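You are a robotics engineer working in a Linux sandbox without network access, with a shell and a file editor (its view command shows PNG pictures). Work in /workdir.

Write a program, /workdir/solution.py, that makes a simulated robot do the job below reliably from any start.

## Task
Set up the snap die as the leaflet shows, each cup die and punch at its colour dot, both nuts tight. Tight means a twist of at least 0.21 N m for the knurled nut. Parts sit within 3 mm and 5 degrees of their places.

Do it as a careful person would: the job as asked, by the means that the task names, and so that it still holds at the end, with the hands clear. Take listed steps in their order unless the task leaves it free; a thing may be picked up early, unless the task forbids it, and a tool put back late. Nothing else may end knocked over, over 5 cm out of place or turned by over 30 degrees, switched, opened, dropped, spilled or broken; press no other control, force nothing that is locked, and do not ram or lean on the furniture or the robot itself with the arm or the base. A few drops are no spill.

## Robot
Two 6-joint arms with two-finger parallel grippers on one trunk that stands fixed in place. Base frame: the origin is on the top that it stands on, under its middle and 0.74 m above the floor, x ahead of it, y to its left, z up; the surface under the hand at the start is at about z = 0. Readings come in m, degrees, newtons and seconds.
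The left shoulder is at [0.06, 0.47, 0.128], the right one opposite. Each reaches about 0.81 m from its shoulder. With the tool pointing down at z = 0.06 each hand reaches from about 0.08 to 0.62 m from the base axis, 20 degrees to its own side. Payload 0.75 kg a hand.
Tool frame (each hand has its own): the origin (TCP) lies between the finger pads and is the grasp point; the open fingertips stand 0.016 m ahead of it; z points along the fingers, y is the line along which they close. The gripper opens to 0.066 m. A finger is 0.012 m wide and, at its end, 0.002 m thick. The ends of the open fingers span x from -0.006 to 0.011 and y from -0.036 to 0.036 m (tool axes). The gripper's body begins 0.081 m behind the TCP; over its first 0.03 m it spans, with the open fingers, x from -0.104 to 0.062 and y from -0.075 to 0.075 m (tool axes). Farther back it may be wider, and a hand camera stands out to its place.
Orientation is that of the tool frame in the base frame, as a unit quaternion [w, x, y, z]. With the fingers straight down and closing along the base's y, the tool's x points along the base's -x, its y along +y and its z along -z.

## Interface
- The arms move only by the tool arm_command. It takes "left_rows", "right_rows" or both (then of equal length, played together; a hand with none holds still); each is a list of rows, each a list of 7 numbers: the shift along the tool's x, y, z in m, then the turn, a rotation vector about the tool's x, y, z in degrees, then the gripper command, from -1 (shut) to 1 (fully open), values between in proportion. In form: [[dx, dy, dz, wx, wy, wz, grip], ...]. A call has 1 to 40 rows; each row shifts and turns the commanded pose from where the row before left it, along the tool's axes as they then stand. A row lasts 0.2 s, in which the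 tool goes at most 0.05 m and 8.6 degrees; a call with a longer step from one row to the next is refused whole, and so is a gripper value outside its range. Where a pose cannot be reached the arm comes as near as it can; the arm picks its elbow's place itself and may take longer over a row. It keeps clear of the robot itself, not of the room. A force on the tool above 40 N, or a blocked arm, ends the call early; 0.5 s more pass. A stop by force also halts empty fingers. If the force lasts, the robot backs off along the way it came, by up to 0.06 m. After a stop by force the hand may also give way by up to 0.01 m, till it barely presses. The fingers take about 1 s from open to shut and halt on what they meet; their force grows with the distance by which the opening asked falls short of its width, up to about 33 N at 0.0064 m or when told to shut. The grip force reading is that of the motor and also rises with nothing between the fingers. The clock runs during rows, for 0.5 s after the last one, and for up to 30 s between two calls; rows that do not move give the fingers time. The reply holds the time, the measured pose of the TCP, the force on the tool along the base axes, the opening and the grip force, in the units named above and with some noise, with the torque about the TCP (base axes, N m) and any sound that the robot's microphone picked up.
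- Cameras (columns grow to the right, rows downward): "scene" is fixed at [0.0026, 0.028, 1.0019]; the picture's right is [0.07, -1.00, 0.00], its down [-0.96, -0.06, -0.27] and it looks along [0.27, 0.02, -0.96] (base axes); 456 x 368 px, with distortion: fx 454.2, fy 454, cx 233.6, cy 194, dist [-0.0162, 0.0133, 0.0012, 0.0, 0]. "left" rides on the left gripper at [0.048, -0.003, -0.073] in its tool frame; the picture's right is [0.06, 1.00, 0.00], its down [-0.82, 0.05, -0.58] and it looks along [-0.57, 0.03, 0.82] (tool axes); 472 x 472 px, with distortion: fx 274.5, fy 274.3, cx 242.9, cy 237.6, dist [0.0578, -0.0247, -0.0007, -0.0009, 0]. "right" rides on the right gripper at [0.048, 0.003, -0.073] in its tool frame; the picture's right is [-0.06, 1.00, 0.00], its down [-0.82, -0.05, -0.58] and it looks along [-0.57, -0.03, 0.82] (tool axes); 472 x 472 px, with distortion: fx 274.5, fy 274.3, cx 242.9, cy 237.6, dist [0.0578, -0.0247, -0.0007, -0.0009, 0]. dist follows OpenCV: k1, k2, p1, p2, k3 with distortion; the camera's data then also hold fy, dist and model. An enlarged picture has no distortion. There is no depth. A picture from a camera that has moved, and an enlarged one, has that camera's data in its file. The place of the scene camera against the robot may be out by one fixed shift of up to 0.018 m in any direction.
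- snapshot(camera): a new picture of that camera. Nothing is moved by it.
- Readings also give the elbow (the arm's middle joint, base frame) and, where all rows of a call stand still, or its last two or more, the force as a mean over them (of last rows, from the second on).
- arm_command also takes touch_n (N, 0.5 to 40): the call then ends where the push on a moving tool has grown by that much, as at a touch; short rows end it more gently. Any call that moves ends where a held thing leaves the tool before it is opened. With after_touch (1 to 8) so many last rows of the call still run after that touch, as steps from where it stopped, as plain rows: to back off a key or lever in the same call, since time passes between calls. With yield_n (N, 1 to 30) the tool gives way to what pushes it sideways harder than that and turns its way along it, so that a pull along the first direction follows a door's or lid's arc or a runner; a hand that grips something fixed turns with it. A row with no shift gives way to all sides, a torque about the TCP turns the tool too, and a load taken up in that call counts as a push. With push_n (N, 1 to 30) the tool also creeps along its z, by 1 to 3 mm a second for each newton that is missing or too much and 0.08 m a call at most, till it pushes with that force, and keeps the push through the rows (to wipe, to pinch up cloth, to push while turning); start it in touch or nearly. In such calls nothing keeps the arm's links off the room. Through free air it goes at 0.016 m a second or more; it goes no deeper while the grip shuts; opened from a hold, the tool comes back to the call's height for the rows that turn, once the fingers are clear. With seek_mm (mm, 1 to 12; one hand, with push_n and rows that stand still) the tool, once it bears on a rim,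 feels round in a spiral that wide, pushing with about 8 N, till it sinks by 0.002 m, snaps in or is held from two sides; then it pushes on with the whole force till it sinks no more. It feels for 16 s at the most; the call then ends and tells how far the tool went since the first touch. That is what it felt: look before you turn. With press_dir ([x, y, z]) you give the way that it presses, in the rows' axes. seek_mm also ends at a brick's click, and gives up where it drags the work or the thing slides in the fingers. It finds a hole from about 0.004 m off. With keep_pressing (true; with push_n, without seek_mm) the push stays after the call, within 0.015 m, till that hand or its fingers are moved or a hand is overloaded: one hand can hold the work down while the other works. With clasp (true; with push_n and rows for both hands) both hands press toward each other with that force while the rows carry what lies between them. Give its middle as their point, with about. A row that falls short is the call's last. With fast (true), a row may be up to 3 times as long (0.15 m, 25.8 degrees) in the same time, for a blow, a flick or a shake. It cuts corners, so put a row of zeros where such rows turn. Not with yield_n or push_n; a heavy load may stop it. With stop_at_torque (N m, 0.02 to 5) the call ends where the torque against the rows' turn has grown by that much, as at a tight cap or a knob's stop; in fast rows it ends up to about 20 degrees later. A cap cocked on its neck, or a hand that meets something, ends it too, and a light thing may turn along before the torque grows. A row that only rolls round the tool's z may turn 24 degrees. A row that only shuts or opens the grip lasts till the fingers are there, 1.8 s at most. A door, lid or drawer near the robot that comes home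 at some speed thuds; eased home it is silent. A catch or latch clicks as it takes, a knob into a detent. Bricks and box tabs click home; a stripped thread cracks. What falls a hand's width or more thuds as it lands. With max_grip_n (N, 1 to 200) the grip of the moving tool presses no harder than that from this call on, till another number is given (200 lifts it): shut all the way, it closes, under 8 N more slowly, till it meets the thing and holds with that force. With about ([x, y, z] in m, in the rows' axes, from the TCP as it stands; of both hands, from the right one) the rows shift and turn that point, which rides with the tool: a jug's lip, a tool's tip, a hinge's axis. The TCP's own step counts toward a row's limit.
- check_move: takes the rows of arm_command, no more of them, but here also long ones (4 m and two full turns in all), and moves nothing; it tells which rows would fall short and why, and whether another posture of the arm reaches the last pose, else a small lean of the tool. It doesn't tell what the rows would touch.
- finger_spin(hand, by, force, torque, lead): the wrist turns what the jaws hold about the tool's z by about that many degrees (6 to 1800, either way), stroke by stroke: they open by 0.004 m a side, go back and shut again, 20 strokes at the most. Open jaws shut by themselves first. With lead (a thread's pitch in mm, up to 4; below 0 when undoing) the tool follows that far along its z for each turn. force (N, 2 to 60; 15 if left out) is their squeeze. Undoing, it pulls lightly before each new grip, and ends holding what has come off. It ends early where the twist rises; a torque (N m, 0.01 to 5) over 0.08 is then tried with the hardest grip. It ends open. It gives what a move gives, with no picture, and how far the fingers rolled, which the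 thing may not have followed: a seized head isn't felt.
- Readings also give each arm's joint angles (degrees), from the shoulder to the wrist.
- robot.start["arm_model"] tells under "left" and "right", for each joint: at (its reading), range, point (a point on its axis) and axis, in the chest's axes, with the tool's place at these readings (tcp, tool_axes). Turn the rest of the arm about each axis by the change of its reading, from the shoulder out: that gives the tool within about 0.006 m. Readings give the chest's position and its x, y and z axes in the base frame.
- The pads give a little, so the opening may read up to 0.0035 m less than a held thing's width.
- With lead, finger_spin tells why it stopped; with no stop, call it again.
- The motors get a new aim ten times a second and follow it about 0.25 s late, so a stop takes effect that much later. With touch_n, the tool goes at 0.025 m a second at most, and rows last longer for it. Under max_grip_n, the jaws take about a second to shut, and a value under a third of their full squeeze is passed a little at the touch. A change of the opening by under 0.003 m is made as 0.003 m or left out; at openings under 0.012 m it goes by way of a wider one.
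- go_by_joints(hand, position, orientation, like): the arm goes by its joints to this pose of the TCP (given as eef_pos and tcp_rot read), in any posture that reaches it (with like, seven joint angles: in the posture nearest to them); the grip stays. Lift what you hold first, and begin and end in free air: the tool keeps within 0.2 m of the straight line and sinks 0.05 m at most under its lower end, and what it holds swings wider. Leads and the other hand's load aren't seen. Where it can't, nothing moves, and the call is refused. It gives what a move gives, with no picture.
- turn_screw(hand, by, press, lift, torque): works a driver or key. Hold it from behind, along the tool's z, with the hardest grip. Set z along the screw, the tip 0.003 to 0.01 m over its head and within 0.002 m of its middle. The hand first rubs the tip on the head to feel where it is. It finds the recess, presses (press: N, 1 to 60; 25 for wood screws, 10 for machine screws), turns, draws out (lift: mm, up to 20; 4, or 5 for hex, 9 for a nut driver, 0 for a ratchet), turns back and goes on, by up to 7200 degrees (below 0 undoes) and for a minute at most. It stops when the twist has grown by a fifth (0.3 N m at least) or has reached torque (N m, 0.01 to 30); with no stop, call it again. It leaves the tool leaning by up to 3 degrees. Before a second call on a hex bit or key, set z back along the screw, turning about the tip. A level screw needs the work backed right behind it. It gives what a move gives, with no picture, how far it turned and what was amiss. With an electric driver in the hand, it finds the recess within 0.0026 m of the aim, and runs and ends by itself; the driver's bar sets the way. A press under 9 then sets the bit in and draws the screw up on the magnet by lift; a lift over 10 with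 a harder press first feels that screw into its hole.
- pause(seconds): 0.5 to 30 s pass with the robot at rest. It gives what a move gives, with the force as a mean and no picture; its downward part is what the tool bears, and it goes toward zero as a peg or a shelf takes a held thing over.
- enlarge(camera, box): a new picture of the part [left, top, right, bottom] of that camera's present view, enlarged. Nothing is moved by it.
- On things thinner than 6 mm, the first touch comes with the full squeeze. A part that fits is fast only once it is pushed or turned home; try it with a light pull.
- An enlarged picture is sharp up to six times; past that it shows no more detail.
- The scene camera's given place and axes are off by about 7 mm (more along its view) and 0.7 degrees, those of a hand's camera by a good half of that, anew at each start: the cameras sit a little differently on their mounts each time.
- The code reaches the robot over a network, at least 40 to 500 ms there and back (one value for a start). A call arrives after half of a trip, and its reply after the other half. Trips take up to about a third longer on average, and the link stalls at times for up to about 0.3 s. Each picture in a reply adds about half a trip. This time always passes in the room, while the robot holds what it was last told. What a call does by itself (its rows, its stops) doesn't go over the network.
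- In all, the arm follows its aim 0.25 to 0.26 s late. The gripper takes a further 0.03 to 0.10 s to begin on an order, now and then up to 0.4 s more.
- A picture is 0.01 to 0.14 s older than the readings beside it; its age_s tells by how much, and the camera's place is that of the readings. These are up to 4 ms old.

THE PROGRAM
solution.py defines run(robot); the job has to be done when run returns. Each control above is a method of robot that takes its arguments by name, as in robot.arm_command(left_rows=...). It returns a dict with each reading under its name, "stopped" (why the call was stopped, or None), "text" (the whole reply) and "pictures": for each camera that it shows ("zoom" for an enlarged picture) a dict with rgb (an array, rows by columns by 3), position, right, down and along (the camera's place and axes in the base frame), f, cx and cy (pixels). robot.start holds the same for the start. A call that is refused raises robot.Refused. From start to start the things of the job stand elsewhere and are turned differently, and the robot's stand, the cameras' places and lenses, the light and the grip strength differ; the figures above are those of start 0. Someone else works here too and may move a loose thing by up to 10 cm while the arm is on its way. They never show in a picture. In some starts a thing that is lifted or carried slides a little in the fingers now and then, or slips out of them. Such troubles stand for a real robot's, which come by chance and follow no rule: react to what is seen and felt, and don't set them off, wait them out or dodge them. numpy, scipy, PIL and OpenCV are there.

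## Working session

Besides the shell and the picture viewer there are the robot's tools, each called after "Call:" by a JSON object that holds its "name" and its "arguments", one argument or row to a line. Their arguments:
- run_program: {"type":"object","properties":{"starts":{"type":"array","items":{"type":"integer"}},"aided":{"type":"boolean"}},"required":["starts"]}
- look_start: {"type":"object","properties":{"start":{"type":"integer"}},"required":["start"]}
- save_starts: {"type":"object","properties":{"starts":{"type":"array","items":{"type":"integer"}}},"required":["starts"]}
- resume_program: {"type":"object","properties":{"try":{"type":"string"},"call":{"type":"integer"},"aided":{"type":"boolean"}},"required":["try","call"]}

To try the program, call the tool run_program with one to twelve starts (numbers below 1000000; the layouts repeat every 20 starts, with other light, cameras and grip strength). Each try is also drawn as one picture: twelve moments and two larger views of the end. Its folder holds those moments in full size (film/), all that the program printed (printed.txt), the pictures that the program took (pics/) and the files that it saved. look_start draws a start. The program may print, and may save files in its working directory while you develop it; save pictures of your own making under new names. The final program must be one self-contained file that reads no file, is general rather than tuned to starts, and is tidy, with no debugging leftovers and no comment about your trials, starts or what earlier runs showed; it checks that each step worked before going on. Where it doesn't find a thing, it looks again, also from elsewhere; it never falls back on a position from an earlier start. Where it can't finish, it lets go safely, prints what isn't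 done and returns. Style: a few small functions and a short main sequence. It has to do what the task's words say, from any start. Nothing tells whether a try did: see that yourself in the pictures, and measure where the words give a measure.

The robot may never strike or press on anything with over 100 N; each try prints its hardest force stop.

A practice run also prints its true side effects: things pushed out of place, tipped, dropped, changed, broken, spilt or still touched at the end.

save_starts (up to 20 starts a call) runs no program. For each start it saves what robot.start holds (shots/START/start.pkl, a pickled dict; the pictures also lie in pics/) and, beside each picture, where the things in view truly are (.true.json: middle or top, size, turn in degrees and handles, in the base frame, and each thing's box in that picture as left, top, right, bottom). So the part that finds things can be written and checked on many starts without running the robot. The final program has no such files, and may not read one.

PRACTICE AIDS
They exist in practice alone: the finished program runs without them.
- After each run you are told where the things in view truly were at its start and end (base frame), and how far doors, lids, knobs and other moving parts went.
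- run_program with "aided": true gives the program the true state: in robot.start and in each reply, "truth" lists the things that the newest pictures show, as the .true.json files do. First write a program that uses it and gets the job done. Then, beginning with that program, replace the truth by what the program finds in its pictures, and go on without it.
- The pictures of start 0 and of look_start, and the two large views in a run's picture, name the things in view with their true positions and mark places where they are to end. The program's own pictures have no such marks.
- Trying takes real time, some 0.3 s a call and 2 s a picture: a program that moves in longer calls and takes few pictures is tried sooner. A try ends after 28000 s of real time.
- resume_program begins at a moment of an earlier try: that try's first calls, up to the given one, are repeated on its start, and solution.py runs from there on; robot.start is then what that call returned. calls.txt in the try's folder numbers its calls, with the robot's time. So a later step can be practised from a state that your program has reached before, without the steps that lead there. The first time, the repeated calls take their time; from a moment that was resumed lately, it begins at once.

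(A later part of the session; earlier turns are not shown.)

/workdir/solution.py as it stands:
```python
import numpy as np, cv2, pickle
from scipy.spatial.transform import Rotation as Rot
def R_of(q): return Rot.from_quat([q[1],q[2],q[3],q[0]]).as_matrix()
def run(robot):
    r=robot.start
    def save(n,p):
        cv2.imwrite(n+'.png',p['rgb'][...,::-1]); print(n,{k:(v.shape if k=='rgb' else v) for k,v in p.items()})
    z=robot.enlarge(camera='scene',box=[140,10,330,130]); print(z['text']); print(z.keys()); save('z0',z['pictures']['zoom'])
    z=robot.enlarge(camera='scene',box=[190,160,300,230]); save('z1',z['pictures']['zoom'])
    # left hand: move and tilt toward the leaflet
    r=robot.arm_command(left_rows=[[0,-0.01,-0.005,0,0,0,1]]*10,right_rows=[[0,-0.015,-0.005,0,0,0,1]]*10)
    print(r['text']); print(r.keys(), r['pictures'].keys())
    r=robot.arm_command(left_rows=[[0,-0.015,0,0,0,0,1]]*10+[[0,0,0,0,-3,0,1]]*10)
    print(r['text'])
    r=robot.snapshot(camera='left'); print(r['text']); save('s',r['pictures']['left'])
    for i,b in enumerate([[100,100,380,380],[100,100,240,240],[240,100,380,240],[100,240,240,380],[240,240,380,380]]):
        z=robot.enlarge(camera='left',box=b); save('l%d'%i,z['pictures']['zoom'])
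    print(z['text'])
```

Call:
{"name": "run_program", "arguments": {
  "starts": [5],
  "aided": true
}}

```text
start 5: the program ran to its end; ended at 5 s after 10 calls; force stops 0; side effects: none; picture: runs/003_start5/film.png
truly, at the start (base frame, m): cup die middle [0.28, 0.26, 0.022], turned 145.0 degrees; snap punch middle [0.419, -0.396, 0.034], turned 169.0 degrees; cup die middle [0.215, 0.129, 0.022], turned 96.0 degrees; snap punch middle [0.317, -0.242, 0.034], turned -40.0 degrees; cup die middle [0.281, 0.313, 0.022], turned -147.0 degrees; snap punch middle [0.456, -0.293, 0.034], turned -8.0 degrees; die spring middle [0.46, 0.302, 0.032], turned -9.0 degrees; die spring middle [0.357, 0.189, 0.032], turned -104.0 degrees; edge guide middle [0.155, -0.137, 0.007], turned -89.0 degrees; punch plate middle [0.453, -0.117, 0.024], turned -79.0 degrees; knurled nut middle [0.247, -0.225, 0.016], turned -74.0 degrees; knurled nut middle [0.266, -0.325, 0.016], turned -157.0 degrees; die bolster middle [0.315, -0.045, 0.057], turned -90.0 degrees; snap die kit board middle [0.345, -0.045, 0.025], turned -90.0 degrees; snap die leaflet middle [0.612, -0.045, 0.133], turned -90.0 degrees
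truly, at the end (base frame, m): cup die middle [0.28, 0.26, 0.022], turned 145.0 degrees; snap punch middle [0.419, -0.396, 0.034], turned 169.0 degrees; cup die middle [0.215, 0.129, 0.022], turned 96.0 degrees; snap punch middle [0.317, -0.242, 0.034], turned -40.0 degrees; cup die middle [0.281, 0.313, 0.022], turned -147.0 degrees; snap punch middle [0.456, -0.293, 0.034], turned -8.0 degrees; die spring middle [0.46, 0.302, 0.032], turned -9.0 degrees; die spring middle [0.357, 0.189, 0.032], turned -104.0 degrees; edge guide middle [0.155, -0.137, 0.007], turned -89.0 degrees; punch plate middle [0.453, -0.117, 0.024], turned -79.0 degrees; knurled nut middle [0.247, -0.225, 0.016], turned -74.0 degrees; knurled nut middle [0.266, -0.325, 0.016], turned -157.0 degrees; die bolster middle [0.315, -0.045, 0.057], turned -90.0 degrees; snap die kit board middle [0.345, -0.045, 0.025], turned -90.0 degrees; snap die leaflet middle [0.612, -0.045, 0.133], turned -90.0 degrees; orange t-shirt middle [0.351, -0.568, 0.038], its own corners (two of the hem, then the upper outer ends) [[0.359, -0.648, 0.006], [0.347, -0.577, 0.005], [0.449, -0.519, 0.005], [0.275, -0.623, 0.005]], the middle of its top edge [0.375, -0.481, 0.012], 20% lying open
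07, -0.01]
left_grip_width: 0.066
left_gripper_force: 0.0
left_joint angles: [56.3, 26.3, 0.0, 28.1, 0.2, 125.7, 56.2]
left_elbow: [0.1629, 0.315, 0.3709]
left hand out of reach, approached as far as the arm can: row 1 (row 1: joint 5 at its end (1 is at the shoulder); short by 0.012 m and 0.0 degrees)
right_eef_pos: [0.3363, -0.2372, 0.2653]
right_tcp_rot: [-0.009, 0.0, 1.0, -0.006]
right_wrist_force: [3.6, 3.4, 1.6]
right_ft_torque: [0.05, -0.1, -0.04]
right_grip_width: 0.066
right_gripper_force: 0.1
right_joint angles: [40.0, 1.6, 0.0, 81.0, 0.2, 98.7, 40.0]
right_elbow: [0.1121, -0.426, 0.426]
left joints allow a turn about the tool's z of: [230.0, -110.0]
chest position: [0.0, 0.0001, 0.1279]
chest axes: [[1.0, 0.0, 0.0], [0.0, 1.0, 0.0], [0.0, 0.0, 1.0]]
taken
s {'position': array([0.2505, 0.1081, 0.4185]), 'right': array([-5.620e-02,  9.984e-01,  5.000e-04]), 'down': array([0.8173, 0.0457, 0.5745]), 'along': array([ 0.5735,  0.0327, -0.8185]), 'f': 274.5, 'cx': 242.9, 'cy': 237.6, 'fy': 274.3, 'dist': array([ 0.0578, -0.0247, -0.0007, -0.0009,  0.    ]), 'model': 'radial', 'age_s': 0.038, 'rgb': (472, 472, 3)}
l0 {'position': array([0.2505, 0.1081, 0.4185]), 'right': array([-5.620e-02,  9.984e-01,  4.000e-04]), 'down': array([0.8173, 0.0457, 0.5745]), 'along': array([ 0.5736,  0.0326, -0.8185]), 'f': 468.4, 'cx': 240.4, 'cy': 231.8, 'age_s': 0.051, 'rgb': (472, 472, 3)}
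l1 {'position': array([0.2505, 0.1081, 0.4186]), 'right': array([-5.610e-02,  9.984e-01,  4.000e-04]), 'down': array([0.8172, 0.0457, 0.5746]), 'along': array([ 0.5736,  0.0325, -0.8184]), 'f': 937.1, 'cx': 481.1, 'cy': 463.7, 'age_s': 0.031, 'rgb': (472, 472, 3)}
l2 {'position': array([0.2505, 0.108 , 0.4186]), 'right': array([-5.610e-02,  9.984e-01,  3.000e-04]), 'down': array([0.8172, 0.0457, 0.5746]), 'along': array([ 0.5737,  0.0324, -0.8184]), 'f': 936.1, 'cx': 9.7, 'cy': 463.4, 'age_s': 0.044, 'rgb': (472, 472, 3)}
l3 {'position': array([0.2505, 0.108 , 0.4186]), 'right': array([-5.610e-02,  9.984e-01,  2.000e-04]), 'down': array([0.8172, 0.0457, 0.5747]), 'along': array([ 0.5737,  0.0324, -0.8184]), 'f': 936.6, 'cx': 480.9, 'cy': -8.3, 'age_s': 0.023, 'rgb': (472, 472, 3)}
l4 {'position': array([0.2505, 0.108 , 0.4186]), 'right': array([-5.610e-02,  9.984e-01,  2.000e-04]), 'down': array([0.8171, 0.0457, 0.5747]), 'along': array([ 0.5738,  0.0323, -0.8183]), 'f': 936.1, 'cx': 9.7, 'cy': -8.2, 'age_s': 0.026, 'rgb': (472, 472, 3)}
3.41 times; it has an f, cx and cy of its own
```

```bash
cd /workdir; ls runs/003_start5 runs/003_start5/pics; head -c 5000 runs/003_start5/printed.txt; cat runs/003_start5/calls.txt
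```

```text
runs/003_start5:
calls.txt
film
film.png
l0.png
l1.png
l2.png
l3.png
l4.png
pics
printed.txt
s.png
solution.py
z0.png
z1.png

runs/003_start5/pics:
000_left.json
000_left.png
000_right.json
000_right.png
000_scene.json
000_scene.png
001_zoom.json
001_zoom.png
002_zoom.json
002_zoom.png
005_left.json
005_left.png
006_zoom.json
006_zoom.png
007_zoom.json
007_zoom.png
008_zoom.json
008_zoom.png
009_zoom.json
009_zoom.png
010_zoom.json
010_zoom.png
2.39 times; it has an f, cx and cy of its own
dict_keys(['stopped', 'text', '2.39 times; it has an f, cx and cy of its own', 'truth', 'pictures'])
z0 {'position': array([-0.0865,  0.043 ,  1.3365]), 'right': array([-0.1015, -0.9948,  0.    ]), 'down': array([-0.9517,  0.0971, -0.2913]), 'along': array([ 0.2898, -0.0296, -0.9566]), 'f': 1204.6, 'cx': 224.5, 'cy': 469.1, 'age_s': 0.036, 'rgb': (373, 456, 3)}
z1 {'position': array([-0.0865,  0.043 ,  1.3365]), 'right': array([-0.1015, -0.9948,  0.    ]), 'down': array([-0.9517,  0.0971, -0.2913]), 'along': array([ 0.2898, -0.0296, -0.9566]), 'f': 2086.4, 'cx': 180.6, 'cy': 182.1, 'age_s': 0.039, 'rgb': (373, 456, 3)}
time_s: 2.8
left_eef_pos: [0.2982, 0.1155, 0.3472]
left_tcp_rot: [-0.001, 0.001, 1.0, 0.0]
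left_wrist_force: [-3.5, 5.7, -5.7]
left_ft_torque: [-0.1, -0.04, -0.03]
left_grip_width: 0.066
left_gripper_force: 0.0
left_joint angles: [56.0, 25.4, 0.0, 29.3, 0.2, 125.4, 55.9]
left_elbow: [0.1618, 0.319, 0.3742]
left hand out of reach, approached as far as the arm can: row 8 (row 8: joint 5 at its end (1 is at the shoulder); short by 0.004 m and 0.0 degrees)
right_eef_pos: [0.3367, -0.2366, 0.2652]
right_tcp_rot: [-0.009, 0.0, 1.0, -0.005]
right_wrist_force: [4.0, 3.8, 3.0]
right_ft_torque: [0.05, -0.11, -0.06]
right_grip_width: 0.066
right_gripper_force: 0.2
right_joint angles: [40.1, 1.8, 0.0, 80.8, 0.2, 98.7, 40.0]
right_elbow: [0.1131, -0.4259, 0.426]
left joints allow a turn about the tool's z of: [230.0, -110.0]
right joints allow a turn about the tool's z of: [130.0, -210.0]
chest position: [0.0, 0.0001, 0.1279]
chest axes: [[1.0, 0.0, 0.0], [0.0, 1.0, 0.0], [0.0, 0.0, 1.0]]
dict_keys(['stopped', 'text', 'time_s', 'left_eef_pos', 'left_tcp_rot', 'left_wrist_force', 'left_ft_torque', 'left_grip_width', 'left_gripper_force', 'left_joint angles', 'left_elbow', 'left hand out of reach, approached as far as the arm can', 'right_eef_pos', 'right_tcp_rot', 'right_wrist_force', 'right_ft_torque', 'right_grip_width', 'right_gripper_force', 'right_joint angles', 'right_elbow', "left joints allow a turn about the tool's z of", "right joints allow a turn about the tool's z of", 'chest position', 'chest axes', 'truth', 'pictures']) dict_keys([])
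time_s: 3.6
left_eef_pos: [0.2984, 0.1121, 0.3454]
left_tcp_rot: [-0.001, 0.002, 1.0, 0.0]
left_wrist_force: [-3.0, 7.1, -6.0]
left_ft_torque: [-0.1, -0.07, -0.01]
left_grip_width: 0.066
left_gripper_force: 0.0
left_joint angles: [56.3, 26.3, 0.0, 28.1, 0.2, 125.7, 56.2]
left_elbow: [0.1629, 0.315, 0.3709]
left hand out of reach, approached as far as the arm can: row 1 (row 1: joint 5 at its end (1 is at the shoulder); short by 0.012 m and 0.0 degrees)
right_eef_pos: [0.3363, -0.2372, 0.2653]
right_tcp_rot: [-0.009, 0.0, 1.0, -0.006]
right_wrist_force: [3.6, 3.4, 1.6]
right_ft_torque: [0.05, -0.1, -0.04]
right_grip_width: 0.066
right_gripper_force: 0.1
right_joint angles: [40.0, 1.6, 0.0, 81.0, 0.2, 98.7, 40.0]
right_elbow: [0.1121, -0.426, 0.426]
left joints allow a turn about the tool's z of: [230.0, -110.0]
chest position: [0.0, 0.0001, 0.1279]
chest axes: [[1.0, 0.0, 0.0], [0.0, 1.0, 0.0], [0.0, 0.0, 1.0]]
taken
s {'position': array([0.2505, 0.1081, 0.4185]), 'right': array([-5.620e-02,  9.984e-01,  5.000e-04]), 'down': array([0.8173, 0.0457, 0.5745]), 'along': array([ 0.5735,  0.0327, -0.8185]), 'f': 274.5, 'cx': 242.9, 'cy': 237.6, 'fy': 274.3, 'dist': array([ 0.0578, -0.0247, -0.0007, -0.0009,  0.    ]), 'model': 'radial', 'age_s': 0.038, 'rgb': (472, 472, 3)}
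l0 {'position': array([0.2505, 0.1081, 0.4185]), 'right': array([-5.620e-02,  9.984e-01,  4.000e-04]), 'down': array([0.8173, 0.0457, 0.5745]), 'along': array([ 0.5736,  0.0326, -0.8185]), 'f': 468.4, 'cx': 240.4, 'cy': 231.8, 'age_s': 0.051, 'rgb': (472, 472, 3)}
l1 {'position': array([0.2505, 0.1081, 0.4186]), 'right': array([-5.610e-02,  9.984e-01,  4.000e-04]), 'down': array([0.8172, 0.0457, 0.5746]), 'along': array([ 0.5736,  0.0325, -0.8184]), 'f': 937.1, 'cx': 481.1, 'cy': 463.7, 'age_s': 0.031, 'rgb': (472, 472, 3)}
l2 {'position': array([0.2505, 0.108 , 0.4186]), 'right': array([-5.610e-02,  9.984e-01,  3.000e-04]), 'down': array([0.8172, 0.0457, 0.5746]), 'along': array([ 0.5737,  0.0324, -0.8184]), 'f': 936.1, 'cx': 9.7, 'cy': 463.4, 'age_s': 0.044, 'rgb': (472, 472, 3)}
l3 {'position': array([0.2505, 0.108 , 0.4186]), 'right': array([-5.610e-02,  9.984e-01,  2.000e-04]), 'down': array([0.8172, 0.0457, 0.5747]), 'along': array([ 0.5737,  0.0324, -0.8184]), 'f': 936.6, 'cx': 480.9, 'cy': -8.3, 'age_s': 0.023, 'rgb': (472, 472, 3)}
l4 {'position': array([0.2505, 0.108 , 0.4186]), 'right': array([-5.610e-02,  9.984e-01,  2.000e-04]), 'down': array([0.8171, 0.0457, 0.5747]), 'along': array([ 0.5738,  0.0323, -0.8183]), 'f': 936.1, 'cx': 9.7, 'cy': -8.2, 'age_s': 0.026, 'rgb': (472, 472, 3)}
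3.41 times; it has an f, cx and cy of its own
1 0.1 s enlarge
2 0.4 s enlarge
3 2.8 s arm_command
4 3.6 s arm_command
5 3.8 s snapshot
6 4.1 s enlarge
7 4.4 s enlarge
8 4.7 s enlarge
9 4.9 s enlarge
10 5.2 s enlarge
```

View /workdir/runs/003_start5/film.png

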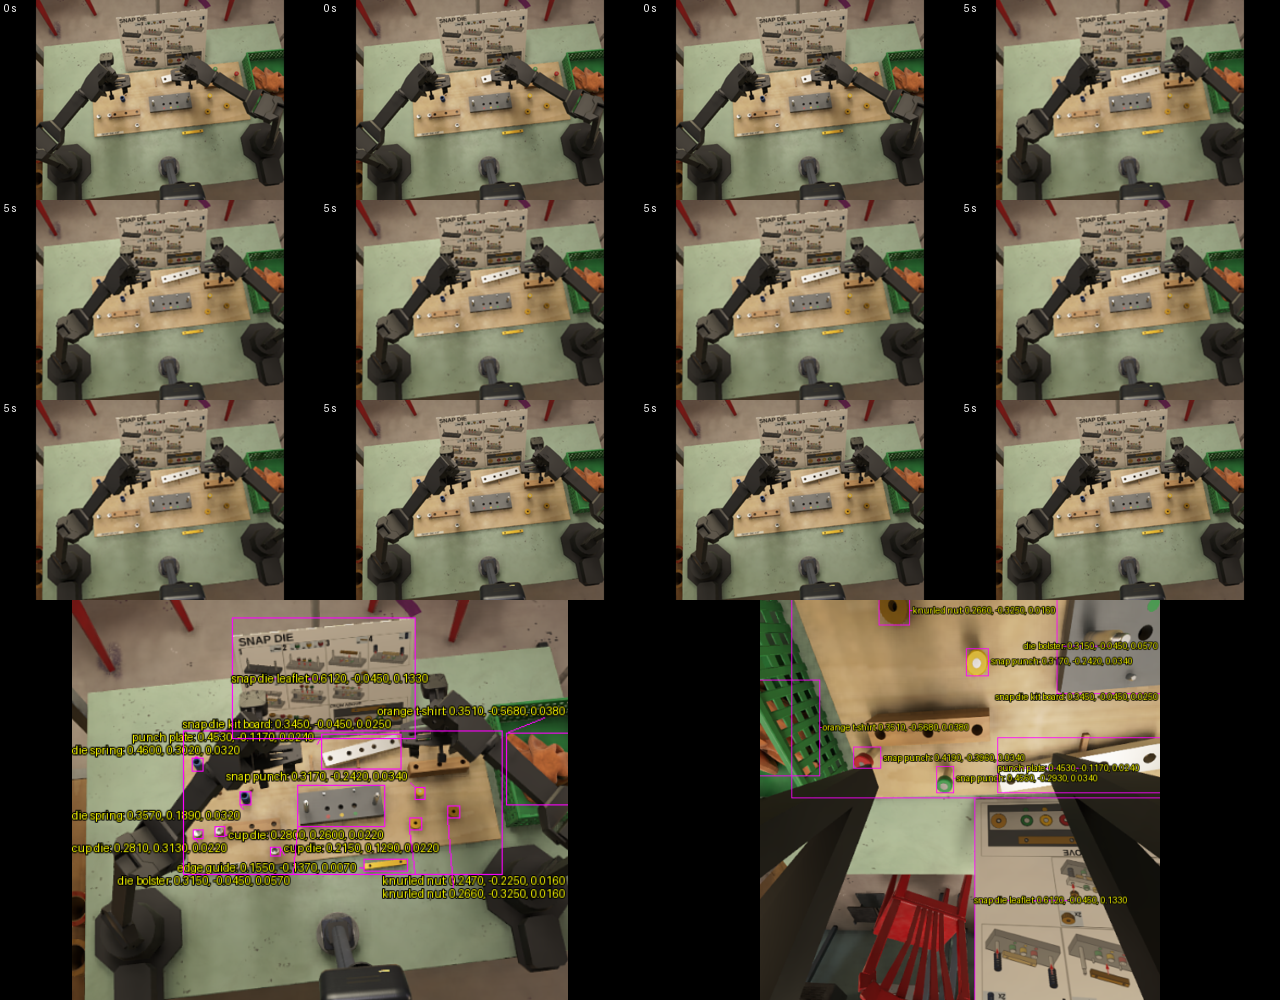

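```bash
cd /workdir; python3 -c "
import cv2,numpy as np
d='runs/003_start5/'
a=np.hstack([cv2.resize(cv2.imread(d+n+'.png'),None,fx=2,fy=2,interpolation=cv2.INTER_CUBIC) for n in ('z0','z1')])
cv2.imwrite('v/a.png',a)
b=np.hstack([cv2.imread(d+n+'.png')[::-1,::-1] for n in ('s','l0','l3')])
cv2.imwrite('v/b.png',b)
"
```

```text
(no output)
```

View /workdir/v/a.png

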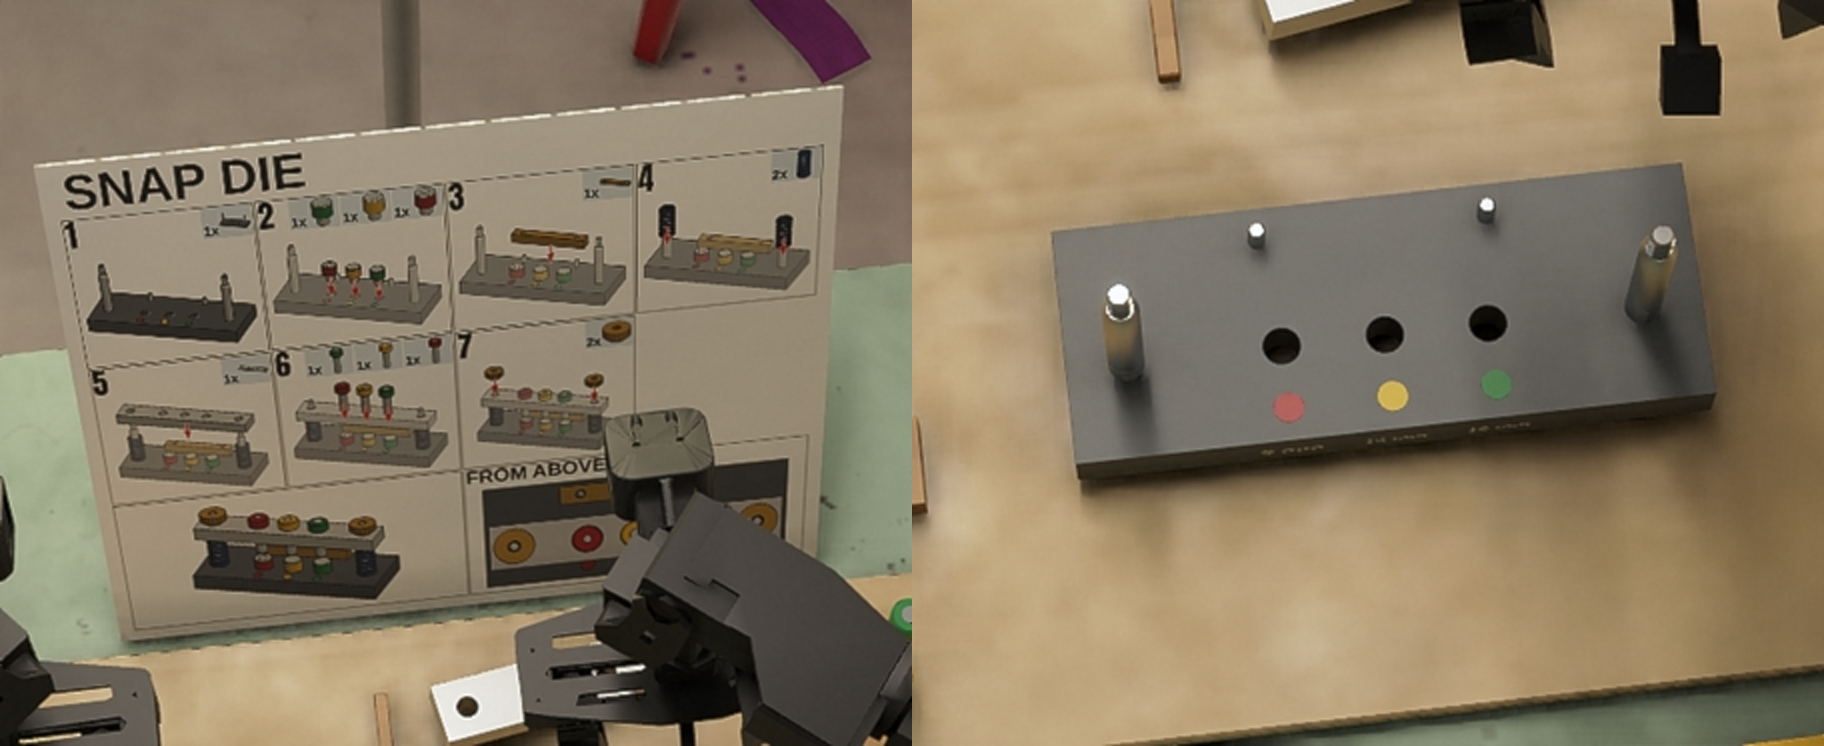

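View /workdir/v/b.png

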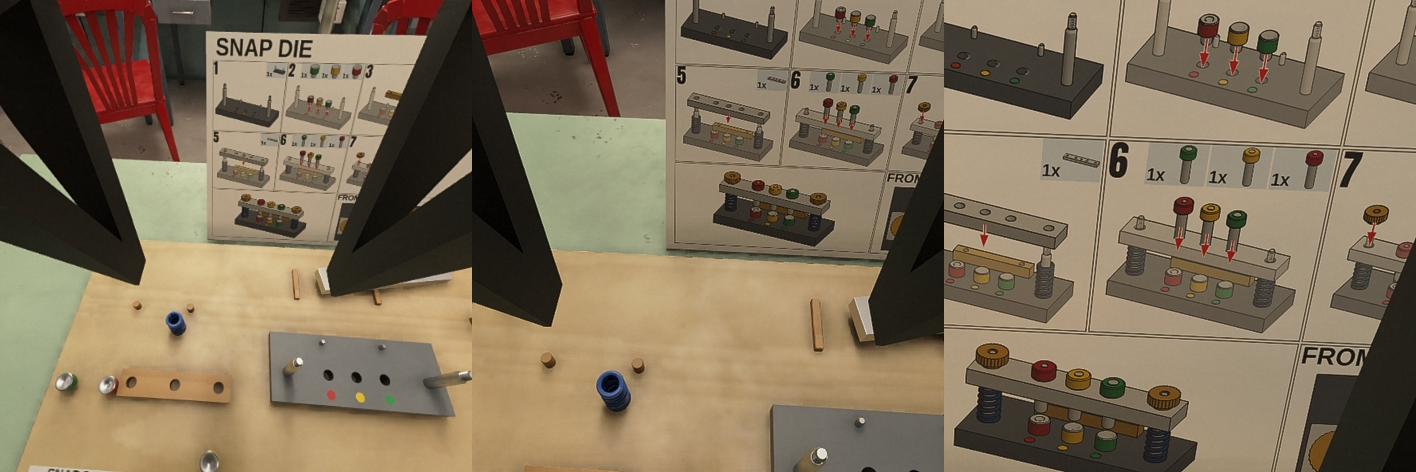

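```bash
cd /workdir
cat > xlib.py <<'E'
import numpy as np, cv2, pickle, time
from scipy.spatial.transform import Rotation as Rot
def R_of(q): return Rot.from_quat([q[1],q[2],q[3],q[0]]).as_matrix()
def rv(R): return Rot.from_matrix(R).as_rotvec()
def Rv(v): return Rot.from_rotvec(v).as_matrix()
def down(yaw,lean=0):
    "tool down, camera looking along heading yaw; lean>0 points the fingers along that heading"
    return Rv([0,0,np.radians(yaw)])@Rv([0,-np.radians(lean),0])@np.diag([-1.,1,-1])
class X:
    def __init__(s,robot):
        s.robot=robot; s.r=robot.start; s.log=[]; s.grip={'left':1,'right':1}
    def pose(s,h): return np.array(s.r[h+'_eef_pos']),R_of(s.r[h+'_tcp_rot'])
    def cmd(s,h,rows,**k):
        s.r=s.robot.arm_command(**{h+'_rows':[[float(x) for x in r] for r in rows]},**k)
        for l in s.r['text'].split('\n'):
            if not l.startswith(('left_','right_','time_s','chest','left joints','right joints')): print('  >>',l)
        return s.r
    def step(s,h,d,w=(0,0,0),speed=0.03,wspeed=7,still=0,**k):
        p,R=s.pose(h); d=np.array(d,float); w=np.array(w,float)
        n=int(max(1,np.ceil(np.linalg.norm(d)/speed),np.ceil(np.degrees(np.linalg.norm(w))/wspeed)))
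        rows=[]
        for i in range(n):
            Ri=Rv(w*i/n)@R
            rows.append([*(Ri.T@d/n),*np.degrees(Ri.T@w/n),s.grip[h]])
        rows+=[[0,0,0,0,0,0,s.grip[h]]]*still
        return s.cmd(h,rows,**k)
    def go(s,h,P,Rt,n=1,**k):
        for i in range(n):
            p,R=s.pose(h); s.step(h,np.array(P)-p,rv(Rt@R.T),**k)
        p,R=s.pose(h)
        return np.array(P)-p,np.degrees(rv(Rt@R.T))
    def keep(s,tag,r,cam):
        pic=r['pictures'].get('zoom') or r['pictures'][cam]
        s.log.append(dict(tag=tag,cam=cam,pic=pic,read={k:v for k,v in s.r.items() if k not in('pictures','text','arm_model')},truth=r.get('truth')))
        return pic
    def snap(s,cam,tag=''):
        r=s.robot.snapshot(camera=cam); s.r=r; return s.keep(tag,r,cam)
    def zoom(s,cam,box,tag=''):
        return s.keep(tag,s.robot.enlarge(camera=cam,box=[float(b) for b in box]),cam)
    def save(s,n='log.pkl'): pickle.dump(s.log,open(n,'wb'))
def proj(pic,P):
    d=np.array(P)-pic['position']; x,y,z=d@pic['right'],d@pic['down'],d@pic['along']
    return np.array([pic['cx']+pic['f']*x/z,pic['cy']+pic['f']*y/z])
E
cat > e2.py <<'E'
def run(robot):
    x=X(robot); np.set_printoptions(precision=2,suppress=True)
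    T=robot.start['truth']; T=T['things'] if isinstance(T,dict) else T
    at=lambda n:[np.array(t['centre']) for t in T if t['name']==n]
    print(robot.check_move(right_rows=[[0,0.3,0,0,0,0,1]])['text'])
    B=at('die bolster')[0]
    x.go('left',[0.3,0.3,0.23],down(0))
    t0=time.time()
    for i,(dx,dy,z,yaw,lean) in enumerate([(0.03,0,0.17,0,-15),(0.0,0.0,0.15,90,-10),(0.0,-0.03,0.15,60,0),(0,-0.05,0.15,120,0),(-0.05,-0.02,0.15,20,0)]):
        for k in range(3):
            e=x.go('right',[B[0]+dx,B[1]+dy,z],down(yaw,lean)); print(i,k,e[0]*1000,e[1],x.r['right_wrist_force'],x.r['right_joint angles'])
        p=x.snap('right','b%d'%i)
        for j,dy2 in enumerate((-0.06,0,0.06)):
            u=proj(p,[B[0],B[1]+dy2,0.04]); u=np.clip(u,75,472-75)
            x.zoom('right',[u[0]-75,u[1]-75,u[0]+75,u[1]+75],'b%d_%d'%(i,j))
    print('real',time.time()-t0)
    def closeup(h,P,tag,half=50,z=0.1,back=0.03,lean=0):
        sh=np.array([0.06,0.47 if h=='left' else -0.47]); d=P[:2]-sh; yaw=np.degrees(np.arctan2(d[1],d[0])); d/=np.linalg.norm(d)
        p,R=x.pose(h); x.go(h,[p[0],p[1],0.16],R)
        x.go(h,[*(P[:2]-d*back),0.16],down(yaw,lean))
        x.go(h,[*(P[:2]-d*back),z],down(yaw,lean),2)
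        p=x.snap(h,tag); u=np.clip(proj(p,P),half,472-half)
        x.zoom(h,[u[0]-half,u[1]-half,u[0]+half,u[1]+half],tag+'z')
    closeup('right',at('edge guide')[0],'guide',110,0.07,0.0)
    closeup('right',at('knurled nut')[0],'nut',50,0.09,0.04)
    closeup('right',at('snap punch')[1],'punch',70,0.09,0.07)
    closeup('right',at('punch plate')[0],'plate',130,0.14,0.04)
    for i in range(3): closeup('left',at('cup die')[i],'cup%d'%i,50,0.07,0.06)
    closeup('left',at('die spring')[1],'spring',70,0.09,0.05)
    x.save()
E
cat xlib.py e2.py > solution.py
```

```text
(no output)
```

Call:
{"name": "run_program", "arguments": {
  "starts": [5],
  "aided": true
}}

```text
start 5: the program crashed; ended at 6 s after 9 calls; force stops 0; side effects: none; picture: runs/004_start5/film.png
truly, at the start (base frame, m): cup die middle [0.28, 0.26, 0.022], turned 145.0 degrees; snap punch middle [0.419, -0.396, 0.034], turned 169.0 degrees; cup die middle [0.215, 0.129, 0.022], turned 96.0 degrees; snap punch middle [0.317, -0.242, 0.034], turned -40.0 degrees; cup die middle [0.281, 0.313, 0.022], turned -147.0 degrees; snap punch middle [0.456, -0.293, 0.034], turned -8.0 degrees; die spring middle [0.46, 0.302, 0.032], turned -9.0 degrees; die spring middle [0.357, 0.189, 0.032], turned -104.0 degrees; edge guide middle [0.155, -0.137, 0.007], turned -89.0 degrees; punch plate middle [0.453, -0.117, 0.024], turned -79.0 degrees; knurled nut middle [0.247, -0.225, 0.016], turned -74.0 degrees; knurled nut middle [0.266, -0.325, 0.016], turned -157.0 degrees; die bolster middle [0.315, -0.045, 0.057], turned -90.0 degrees; snap die kit board middle [0.345, -0.045, 0.025], turned -90.0 degrees; snap die leaflet middle [0.612, -0.045, 0.133], turned -90.0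 degrees
truly, at the end (base frame, m): cup die middle [0.28, 0.26, 0.022], turned 145.0 degrees; snap punch middle [0.419, -0.396, 0.034], turned 169.0 degrees; cup die middle [0.215, 0.129, 0.022], turned 96.0 degrees; snap punch middle [0.317, -0.242, 0.034], turned -40.0 degrees; cup die middle [0.281, 0.313, 0.022], turned -147.0 degrees; snap punch middle [0.456, -0.293, 0.034], turned -8.0 degrees; die spring middle [0.46, 0.302, 0.032], turned -9.0 degrees; die spring middle [0.357, 0.189, 0.032], turned -104.0 degrees; edge guide middle [0.155, -0.137, 0.007], turned -89.0 degrees; punch plate middle [0.453, -0.117, 0.024], turned -79.0 degrees; knurled nut middle [0.247, -0.225, 0.016], turned -74.0 degrees; die bolster middle [0.315, -0.045, 0.057], turned -90.0 degrees; snap die kit board middle [0.345, -0.045, 0.025], turned -90.0 degrees; snap die leaflet middle [0.612, -0.045, 0.133], turned -90.0 degrees
right hand would fall short: row 1 (row 1: the arm is stretched; short by 0.201 m and 0.0 degrees; no clear posture reaches the last pose from here)
0 0 [ 0.6  0.9 -2.6] [-0.04  0.52 -0.34] [-5.9, -7.1, -3.3] [51.7, 42.1, 0.0, 37.3, 12.0, 109.4, 54.5]
0 1 [ 0.5 -0.6 -0.3] [ 0.13 -0.06  0.1 ] [-6.8, -8.0, -4.0] [51.7, 43.2, 0.0, 35.9, 12.6, 110.1, 55.1]
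0 2 [-0.8 -0.6  0.2] [ 0.26 -0.29  0.2 ] [-2.7, -2.6, -1.7] [51.5, 43.6, 0.0, 35.2, 12.6, 110.5, 55.2]
Traceback (most recent call last):
  File "solution.py", line 54, in run
    e=x.go('right',[B[0]+dx,B[1]+dy,z],down(yaw,lean)); print(i,k,e[0]*1000,e[1],x.r['right_wrist_force'],x.r['right_joint angles'])
  File "solution.py", line 29, in go
    p,R=s.pose(h); s.step(h,np.array(P)-p,rv(Rt@R.T),**k)
        ~~~~~~^^^
  File "solution.py", line 12, in pose
    def pose(s,h): return np.array(s.r[h+'_eef_pos']),R_of(s.r[h+'_tcp_rot'])
                                   ~~~^^^^^^^^^^^^^^
KeyError: 'right_eef_pos'
```

```bash
cd /workdir; sed -i 's/r=s.robot.snapshot(camera=cam); s.r=r; return/r=s.robot.snapshot(camera=cam); return/' xlib.py; cat xlib.py e2.py > solution.py
```

```text
(no output)
```

Call:
{"name": "run_program", "arguments": {
  "starts": [5],
  "aided": true
}}

```text
start 5: the program ran to its end; ended at 77 s after 85 calls; force stops 0; side effects: none; picture: runs/005_start5/film.png
truly, at the start (base frame, m): cup die middle [0.28, 0.26, 0.022], turned 145.0 degrees; snap punch middle [0.419, -0.396, 0.034], turned 169.0 degrees; cup die middle [0.215, 0.129, 0.022], turned 96.0 degrees; snap punch middle [0.317, -0.242, 0.034], turned -40.0 degrees; cup die middle [0.281, 0.313, 0.022], turned -147.0 degrees; snap punch middle [0.456, -0.293, 0.034], turned -8.0 degrees; die spring middle [0.46, 0.302, 0.032], turned -9.0 degrees; die spring middle [0.357, 0.189, 0.032], turned -104.0 degrees; edge guide middle [0.155, -0.137, 0.007], turned -89.0 degrees; punch plate middle [0.453, -0.117, 0.024], turned -79.0 degrees; knurled nut middle [0.247, -0.225, 0.016], turned -74.0 degrees; knurled nut middle [0.266, -0.325, 0.016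], turned -157.0 degrees; die bolster middle [0.315, -0.045, 0.057], turned -90.0 degrees; snap die kit board middle [0.345, -0.045, 0.025], turned -90.0 degrees; snap die leaflet middle [0.612, -0.045, 0.133], turned -90.0 degrees
truly, at the end (base frame, m): cup die middle [0.28, 0.26, 0.022], turned 145.0 degrees; snap punch middle [0.419, -0.396, 0.034], turned 169.0 degrees; cup die middle [0.215, 0.129, 0.022], turned 96.0 degrees; snap punch middle [0.317, -0.242, 0.034], turned -40.0 degrees; cup die middle [0.281, 0.313, 0.022], turned -147.0 degrees; snap punch middle [0.456, -0.293, 0.034], turned -8.0 degrees; die spring middle [0.46, 0.302, 0.032], turned -9.0 degrees; die spring middle [0.357, 0.189, 0.032], turned -104.0 degrees; edge guide middle [0.155, -0.137, 0.007], turned -89.0 degrees; punch plate middle [0.453, -0.117, 0.024], turned -79.0 degrees; knurled nut middle [0.247, -0.225, 0.016], turned -74.0 degrees; knurled nut middle [0.266, -0.325, 0.016], turned -157.0 degrees; snap die kit board middle [0.345, -0.045, 0.025], turned -90.0 degrees; die bolster middle [0.315, -0.045, 0.057], turned -90.0 degrees; snap die leaflet middle [0.612, -0.045, 0.133], turned -90.0 degrees; orange t-shirt middle [0.351, -0.568, 0.038], its own corners (two of the hem, then the upper outer ends) [[0.359, -0.648, 0.006], [0.347, -0.577, 0.005], [0.449, -0.519, 0.005], [0.275, -0.623, 0.005]], the middle of its top edge [0.375, -0.481, 0.012], 20% lying open
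right hand would fall short: row 1 (row 1: the arm is stretched; short by 0.201 m and 0.0 degrees; no clear posture reaches the last pose from here)
0 0 [ 0.2 -0.2 -2.8] [-0.01  0.52 -0.11] [-6.3, -7.5, -3.3] [51.8, 42.6, 0.0, 36.4, 12.1, 109.8, 54.8]
0 1 [ 0.2  0.  -1.5] [-0.14  0.05 -0.21] [-5.8, -6.6, -3.3] [51.6, 42.9, 0.0, 36.1, 12.5, 110.0, 54.8]
0 2 [-0.5 -0.9  3.5] [ 0.23 -0.17 -0.03] [2.3, 3.6, 1.1] [51.6, 43.3, 0.0, 36.4, 12.5, 109.6, 54.8]
1 0 [-1.7 -0.4 13.2] [ 1.2  -0.89  0.97] [4.8, 8.1, 1.7] [60.7, 38.3, 0.0, 50.5, -4.7, 101.6, -28.9]
1 1 [0.7 0.6 0.4] [ 0.22 -0.02 -0.24] [4.6, 8.1, 1.7] [61.1, 36.4, 0.0, 51.3, -5.1, 101.3, -29.8]
1 2 [0.8 0.9 0.2] [ 0.31 -0.12 -0.48] [-0.1, -1.6, -2.2] [61.1, 36.3, 0.0, 51.3, -5.1, 101.3, -30.0]
2 0 [ 0.6 -2.2 -2.5] [-0.58  0.32 -0.41] [5.0, 6.1, 1.0] [57.3, 22.8, 0.0, 72.9, 0.0, 83.8, -3.1]
2 1 [-0.3  0.6 -2.5] [-0.36 -0.07  0.25] [1.6, 3.6, 0.4] [57.0, 22.6, 0.0, 73.1, 0.2, 84.0, -2.9]
2 2 [-0.4  0.7 -2.5] [-0.36 -0.07  0.25] [1.9, 3.0, 0.6] [57.0, 22.6, 0.0, 73.1, 0.2, 84.0, -2.8]
3 0 [ 0.5 -1.   4.4] [ 0.71 -0.15  0.16] [4.6, 5.9, 0.5] [56.0, 20.2, 0.0, 78.2, -0.3, 82.4, -63.8]
3 1 [-0.2 -0.2  0.2] [-0.08  0.31  0.1 ] [3.5, 6.6, 1.1] [55.9, 19.4, 0.0, 78.6, -0.3, 81.8, -64.0]
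3 2 [ 0.3  0.5 -0.2] [-0.21 -0.14 -0.41] [1.0, 2.7, -1.0] [55.7, 19.3, 0.0, 78.7, 0.1, 81.9, -64.7]
4 0 [-0.8  2.9 -0.8] [ 0.32  0.17 -0.28] [-0.8, -1.3, -2.3] [63.0, 19.3, 0.0, 78.6, -0.3, 82.3, 42.8]
4 1 [ 0.6  0.8 -1.2] [-0.06  0.34  0.3 ] [-0.3, -0.1, -1.2] [63.3, 19.3, 0.0, 78.5, -0.3, 82.1, 43.5]
4 2 [ 0.6 -0.1 -2.5] [-0.29  0.3   0.3 ] [-1.4, -3.2, -2.4] [63.3, 19.2, 0.0, 78.3, -0.1, 82.1, 43.6]
real 55.116560220718384
```

```bash
cd /workdir; cat runs/005_start5/printed.txt; tail -1 runs/005_start5/calls.txt
```

```text
right hand would fall short: row 1 (row 1: the arm is stretched; short by 0.201 m and 0.0 degrees; no clear posture reaches the last pose from here)
0 0 [ 0.2 -0.2 -2.8] [-0.01  0.52 -0.11] [-6.3, -7.5, -3.3] [51.8, 42.6, 0.0, 36.4, 12.1, 109.8, 54.8]
0 1 [ 0.2  0.  -1.5] [-0.14  0.05 -0.21] [-5.8, -6.6, -3.3] [51.6, 42.9, 0.0, 36.1, 12.5, 110.0, 54.8]
0 2 [-0.5 -0.9  3.5] [ 0.23 -0.17 -0.03] [2.3, 3.6, 1.1] [51.6, 43.3, 0.0, 36.4, 12.5, 109.6, 54.8]
1 0 [-1.7 -0.4 13.2] [ 1.2  -0.89  0.97] [4.8, 8.1, 1.7] [60.7, 38.3, 0.0, 50.5, -4.7, 101.6, -28.9]
1 1 [0.7 0.6 0.4] [ 0.22 -0.02 -0.24] [4.6, 8.1, 1.7] [61.1, 36.4, 0.0, 51.3, -5.1, 101.3, -29.8]
1 2 [0.8 0.9 0.2] [ 0.31 -0.12 -0.48] [-0.1, -1.6, -2.2] [61.1, 36.3, 0.0, 51.3, -5.1, 101.3, -30.0]
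2 0 [ 0.6 -2.2 -2.5] [-0.58  0.32 -0.41] [5.0, 6.1, 1.0] [57.3, 22.8, 0.0, 72.9, 0.0, 83.8, -3.1]
2 1 [-0.3  0.6 -2.5] [-0.36 -0.07  0.25] [1.6, 3.6, 0.4] [57.0, 22.6, 0.0, 73.1, 0.2, 84.0, -2.9]
2 2 [-0.4  0.7 -2.5] [-0.36 -0.07  0.25] [1.9, 3.0, 0.6] [57.0, 22.6, 0.0, 73.1, 0.2, 84.0, -2.8]
3 0 [ 0.5 -1.   4.4] [ 0.71 -0.15  0.16] [4.6, 5.9, 0.5] [56.0, 20.2, 0.0, 78.2, -0.3, 82.4, -63.8]
3 1 [-0.2 -0.2  0.2] [-0.08  0.31  0.1 ] [3.5, 6.6, 1.1] [55.9, 19.4, 0.0, 78.6, -0.3, 81.8, -64.0]
3 2 [ 0.3  0.5 -0.2] [-0.21 -0.14 -0.41] [1.0, 2.7, -1.0] [55.7, 19.3, 0.0, 78.7, 0.1, 81.9, -64.7]
4 0 [-0.8  2.9 -0.8] [ 0.32  0.17 -0.28] [-0.8, -1.3, -2.3] [63.0, 19.3, 0.0, 78.6, -0.3, 82.3, 42.8]
4 1 [ 0.6  0.8 -1.2] [-0.06  0.34  0.3 ] [-0.3, -0.1, -1.2] [63.3, 19.3, 0.0, 78.5, -0.3, 82.1, 43.5]
4 2 [ 0.6 -0.1 -2.5] [-0.29  0.3   0.3 ] [-1.4, -3.2, -2.4] [63.3, 19.2, 0.0, 78.3, -0.1, 82.1, 43.6]
real 55.116560220718384
85 77.2 s enlarge
```

```bash
cd /workdir; cat > show.py <<'E'
import pickle,sys,cv2,numpy as np,re
# show.py log regex out cols [scale]
L=pickle.load(open(sys.argv[1],'rb')); cols=int(sys.argv[4]); sc=float(sys.argv[5]) if len(sys.argv)>5 else 1
ims=[]
for i,e in enumerate(L):
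    if 'pic' in e and re.fullmatch(sys.argv[2],e['tag']):
        im=e['pic']['rgb'][...,::-1]
        if e['cam']!='scene': im=im[::-1,::-1]
        c=np.zeros((472,472,3),np.uint8); c[:im.shape[0],:im.shape[1]]=im[:472,:472]
        c=cv2.resize(c,None,fx=sc,fy=sc,interpolation=cv2.INTER_AREA if sc<1 else cv2.INTER_CUBIC)
        cv2.putText(c,f"{i}:{e['tag']}",(3,14),0,0.5,(0,0,255),1); ims.append(c)
while len(ims)%cols: ims.append(ims[0]*0)
cv2.imwrite(sys.argv[3],np.vstack([np.hstack(ims[i:i+cols]) for i in range(0,len(ims),cols)]))
E
python3 show.py runs/005_start5/log.pkl 'b[013].*' v/a.png 4; python3 show.py runs/005_start5/log.pkl '.*z' v/b.png 4
```

```text
(no output)
```

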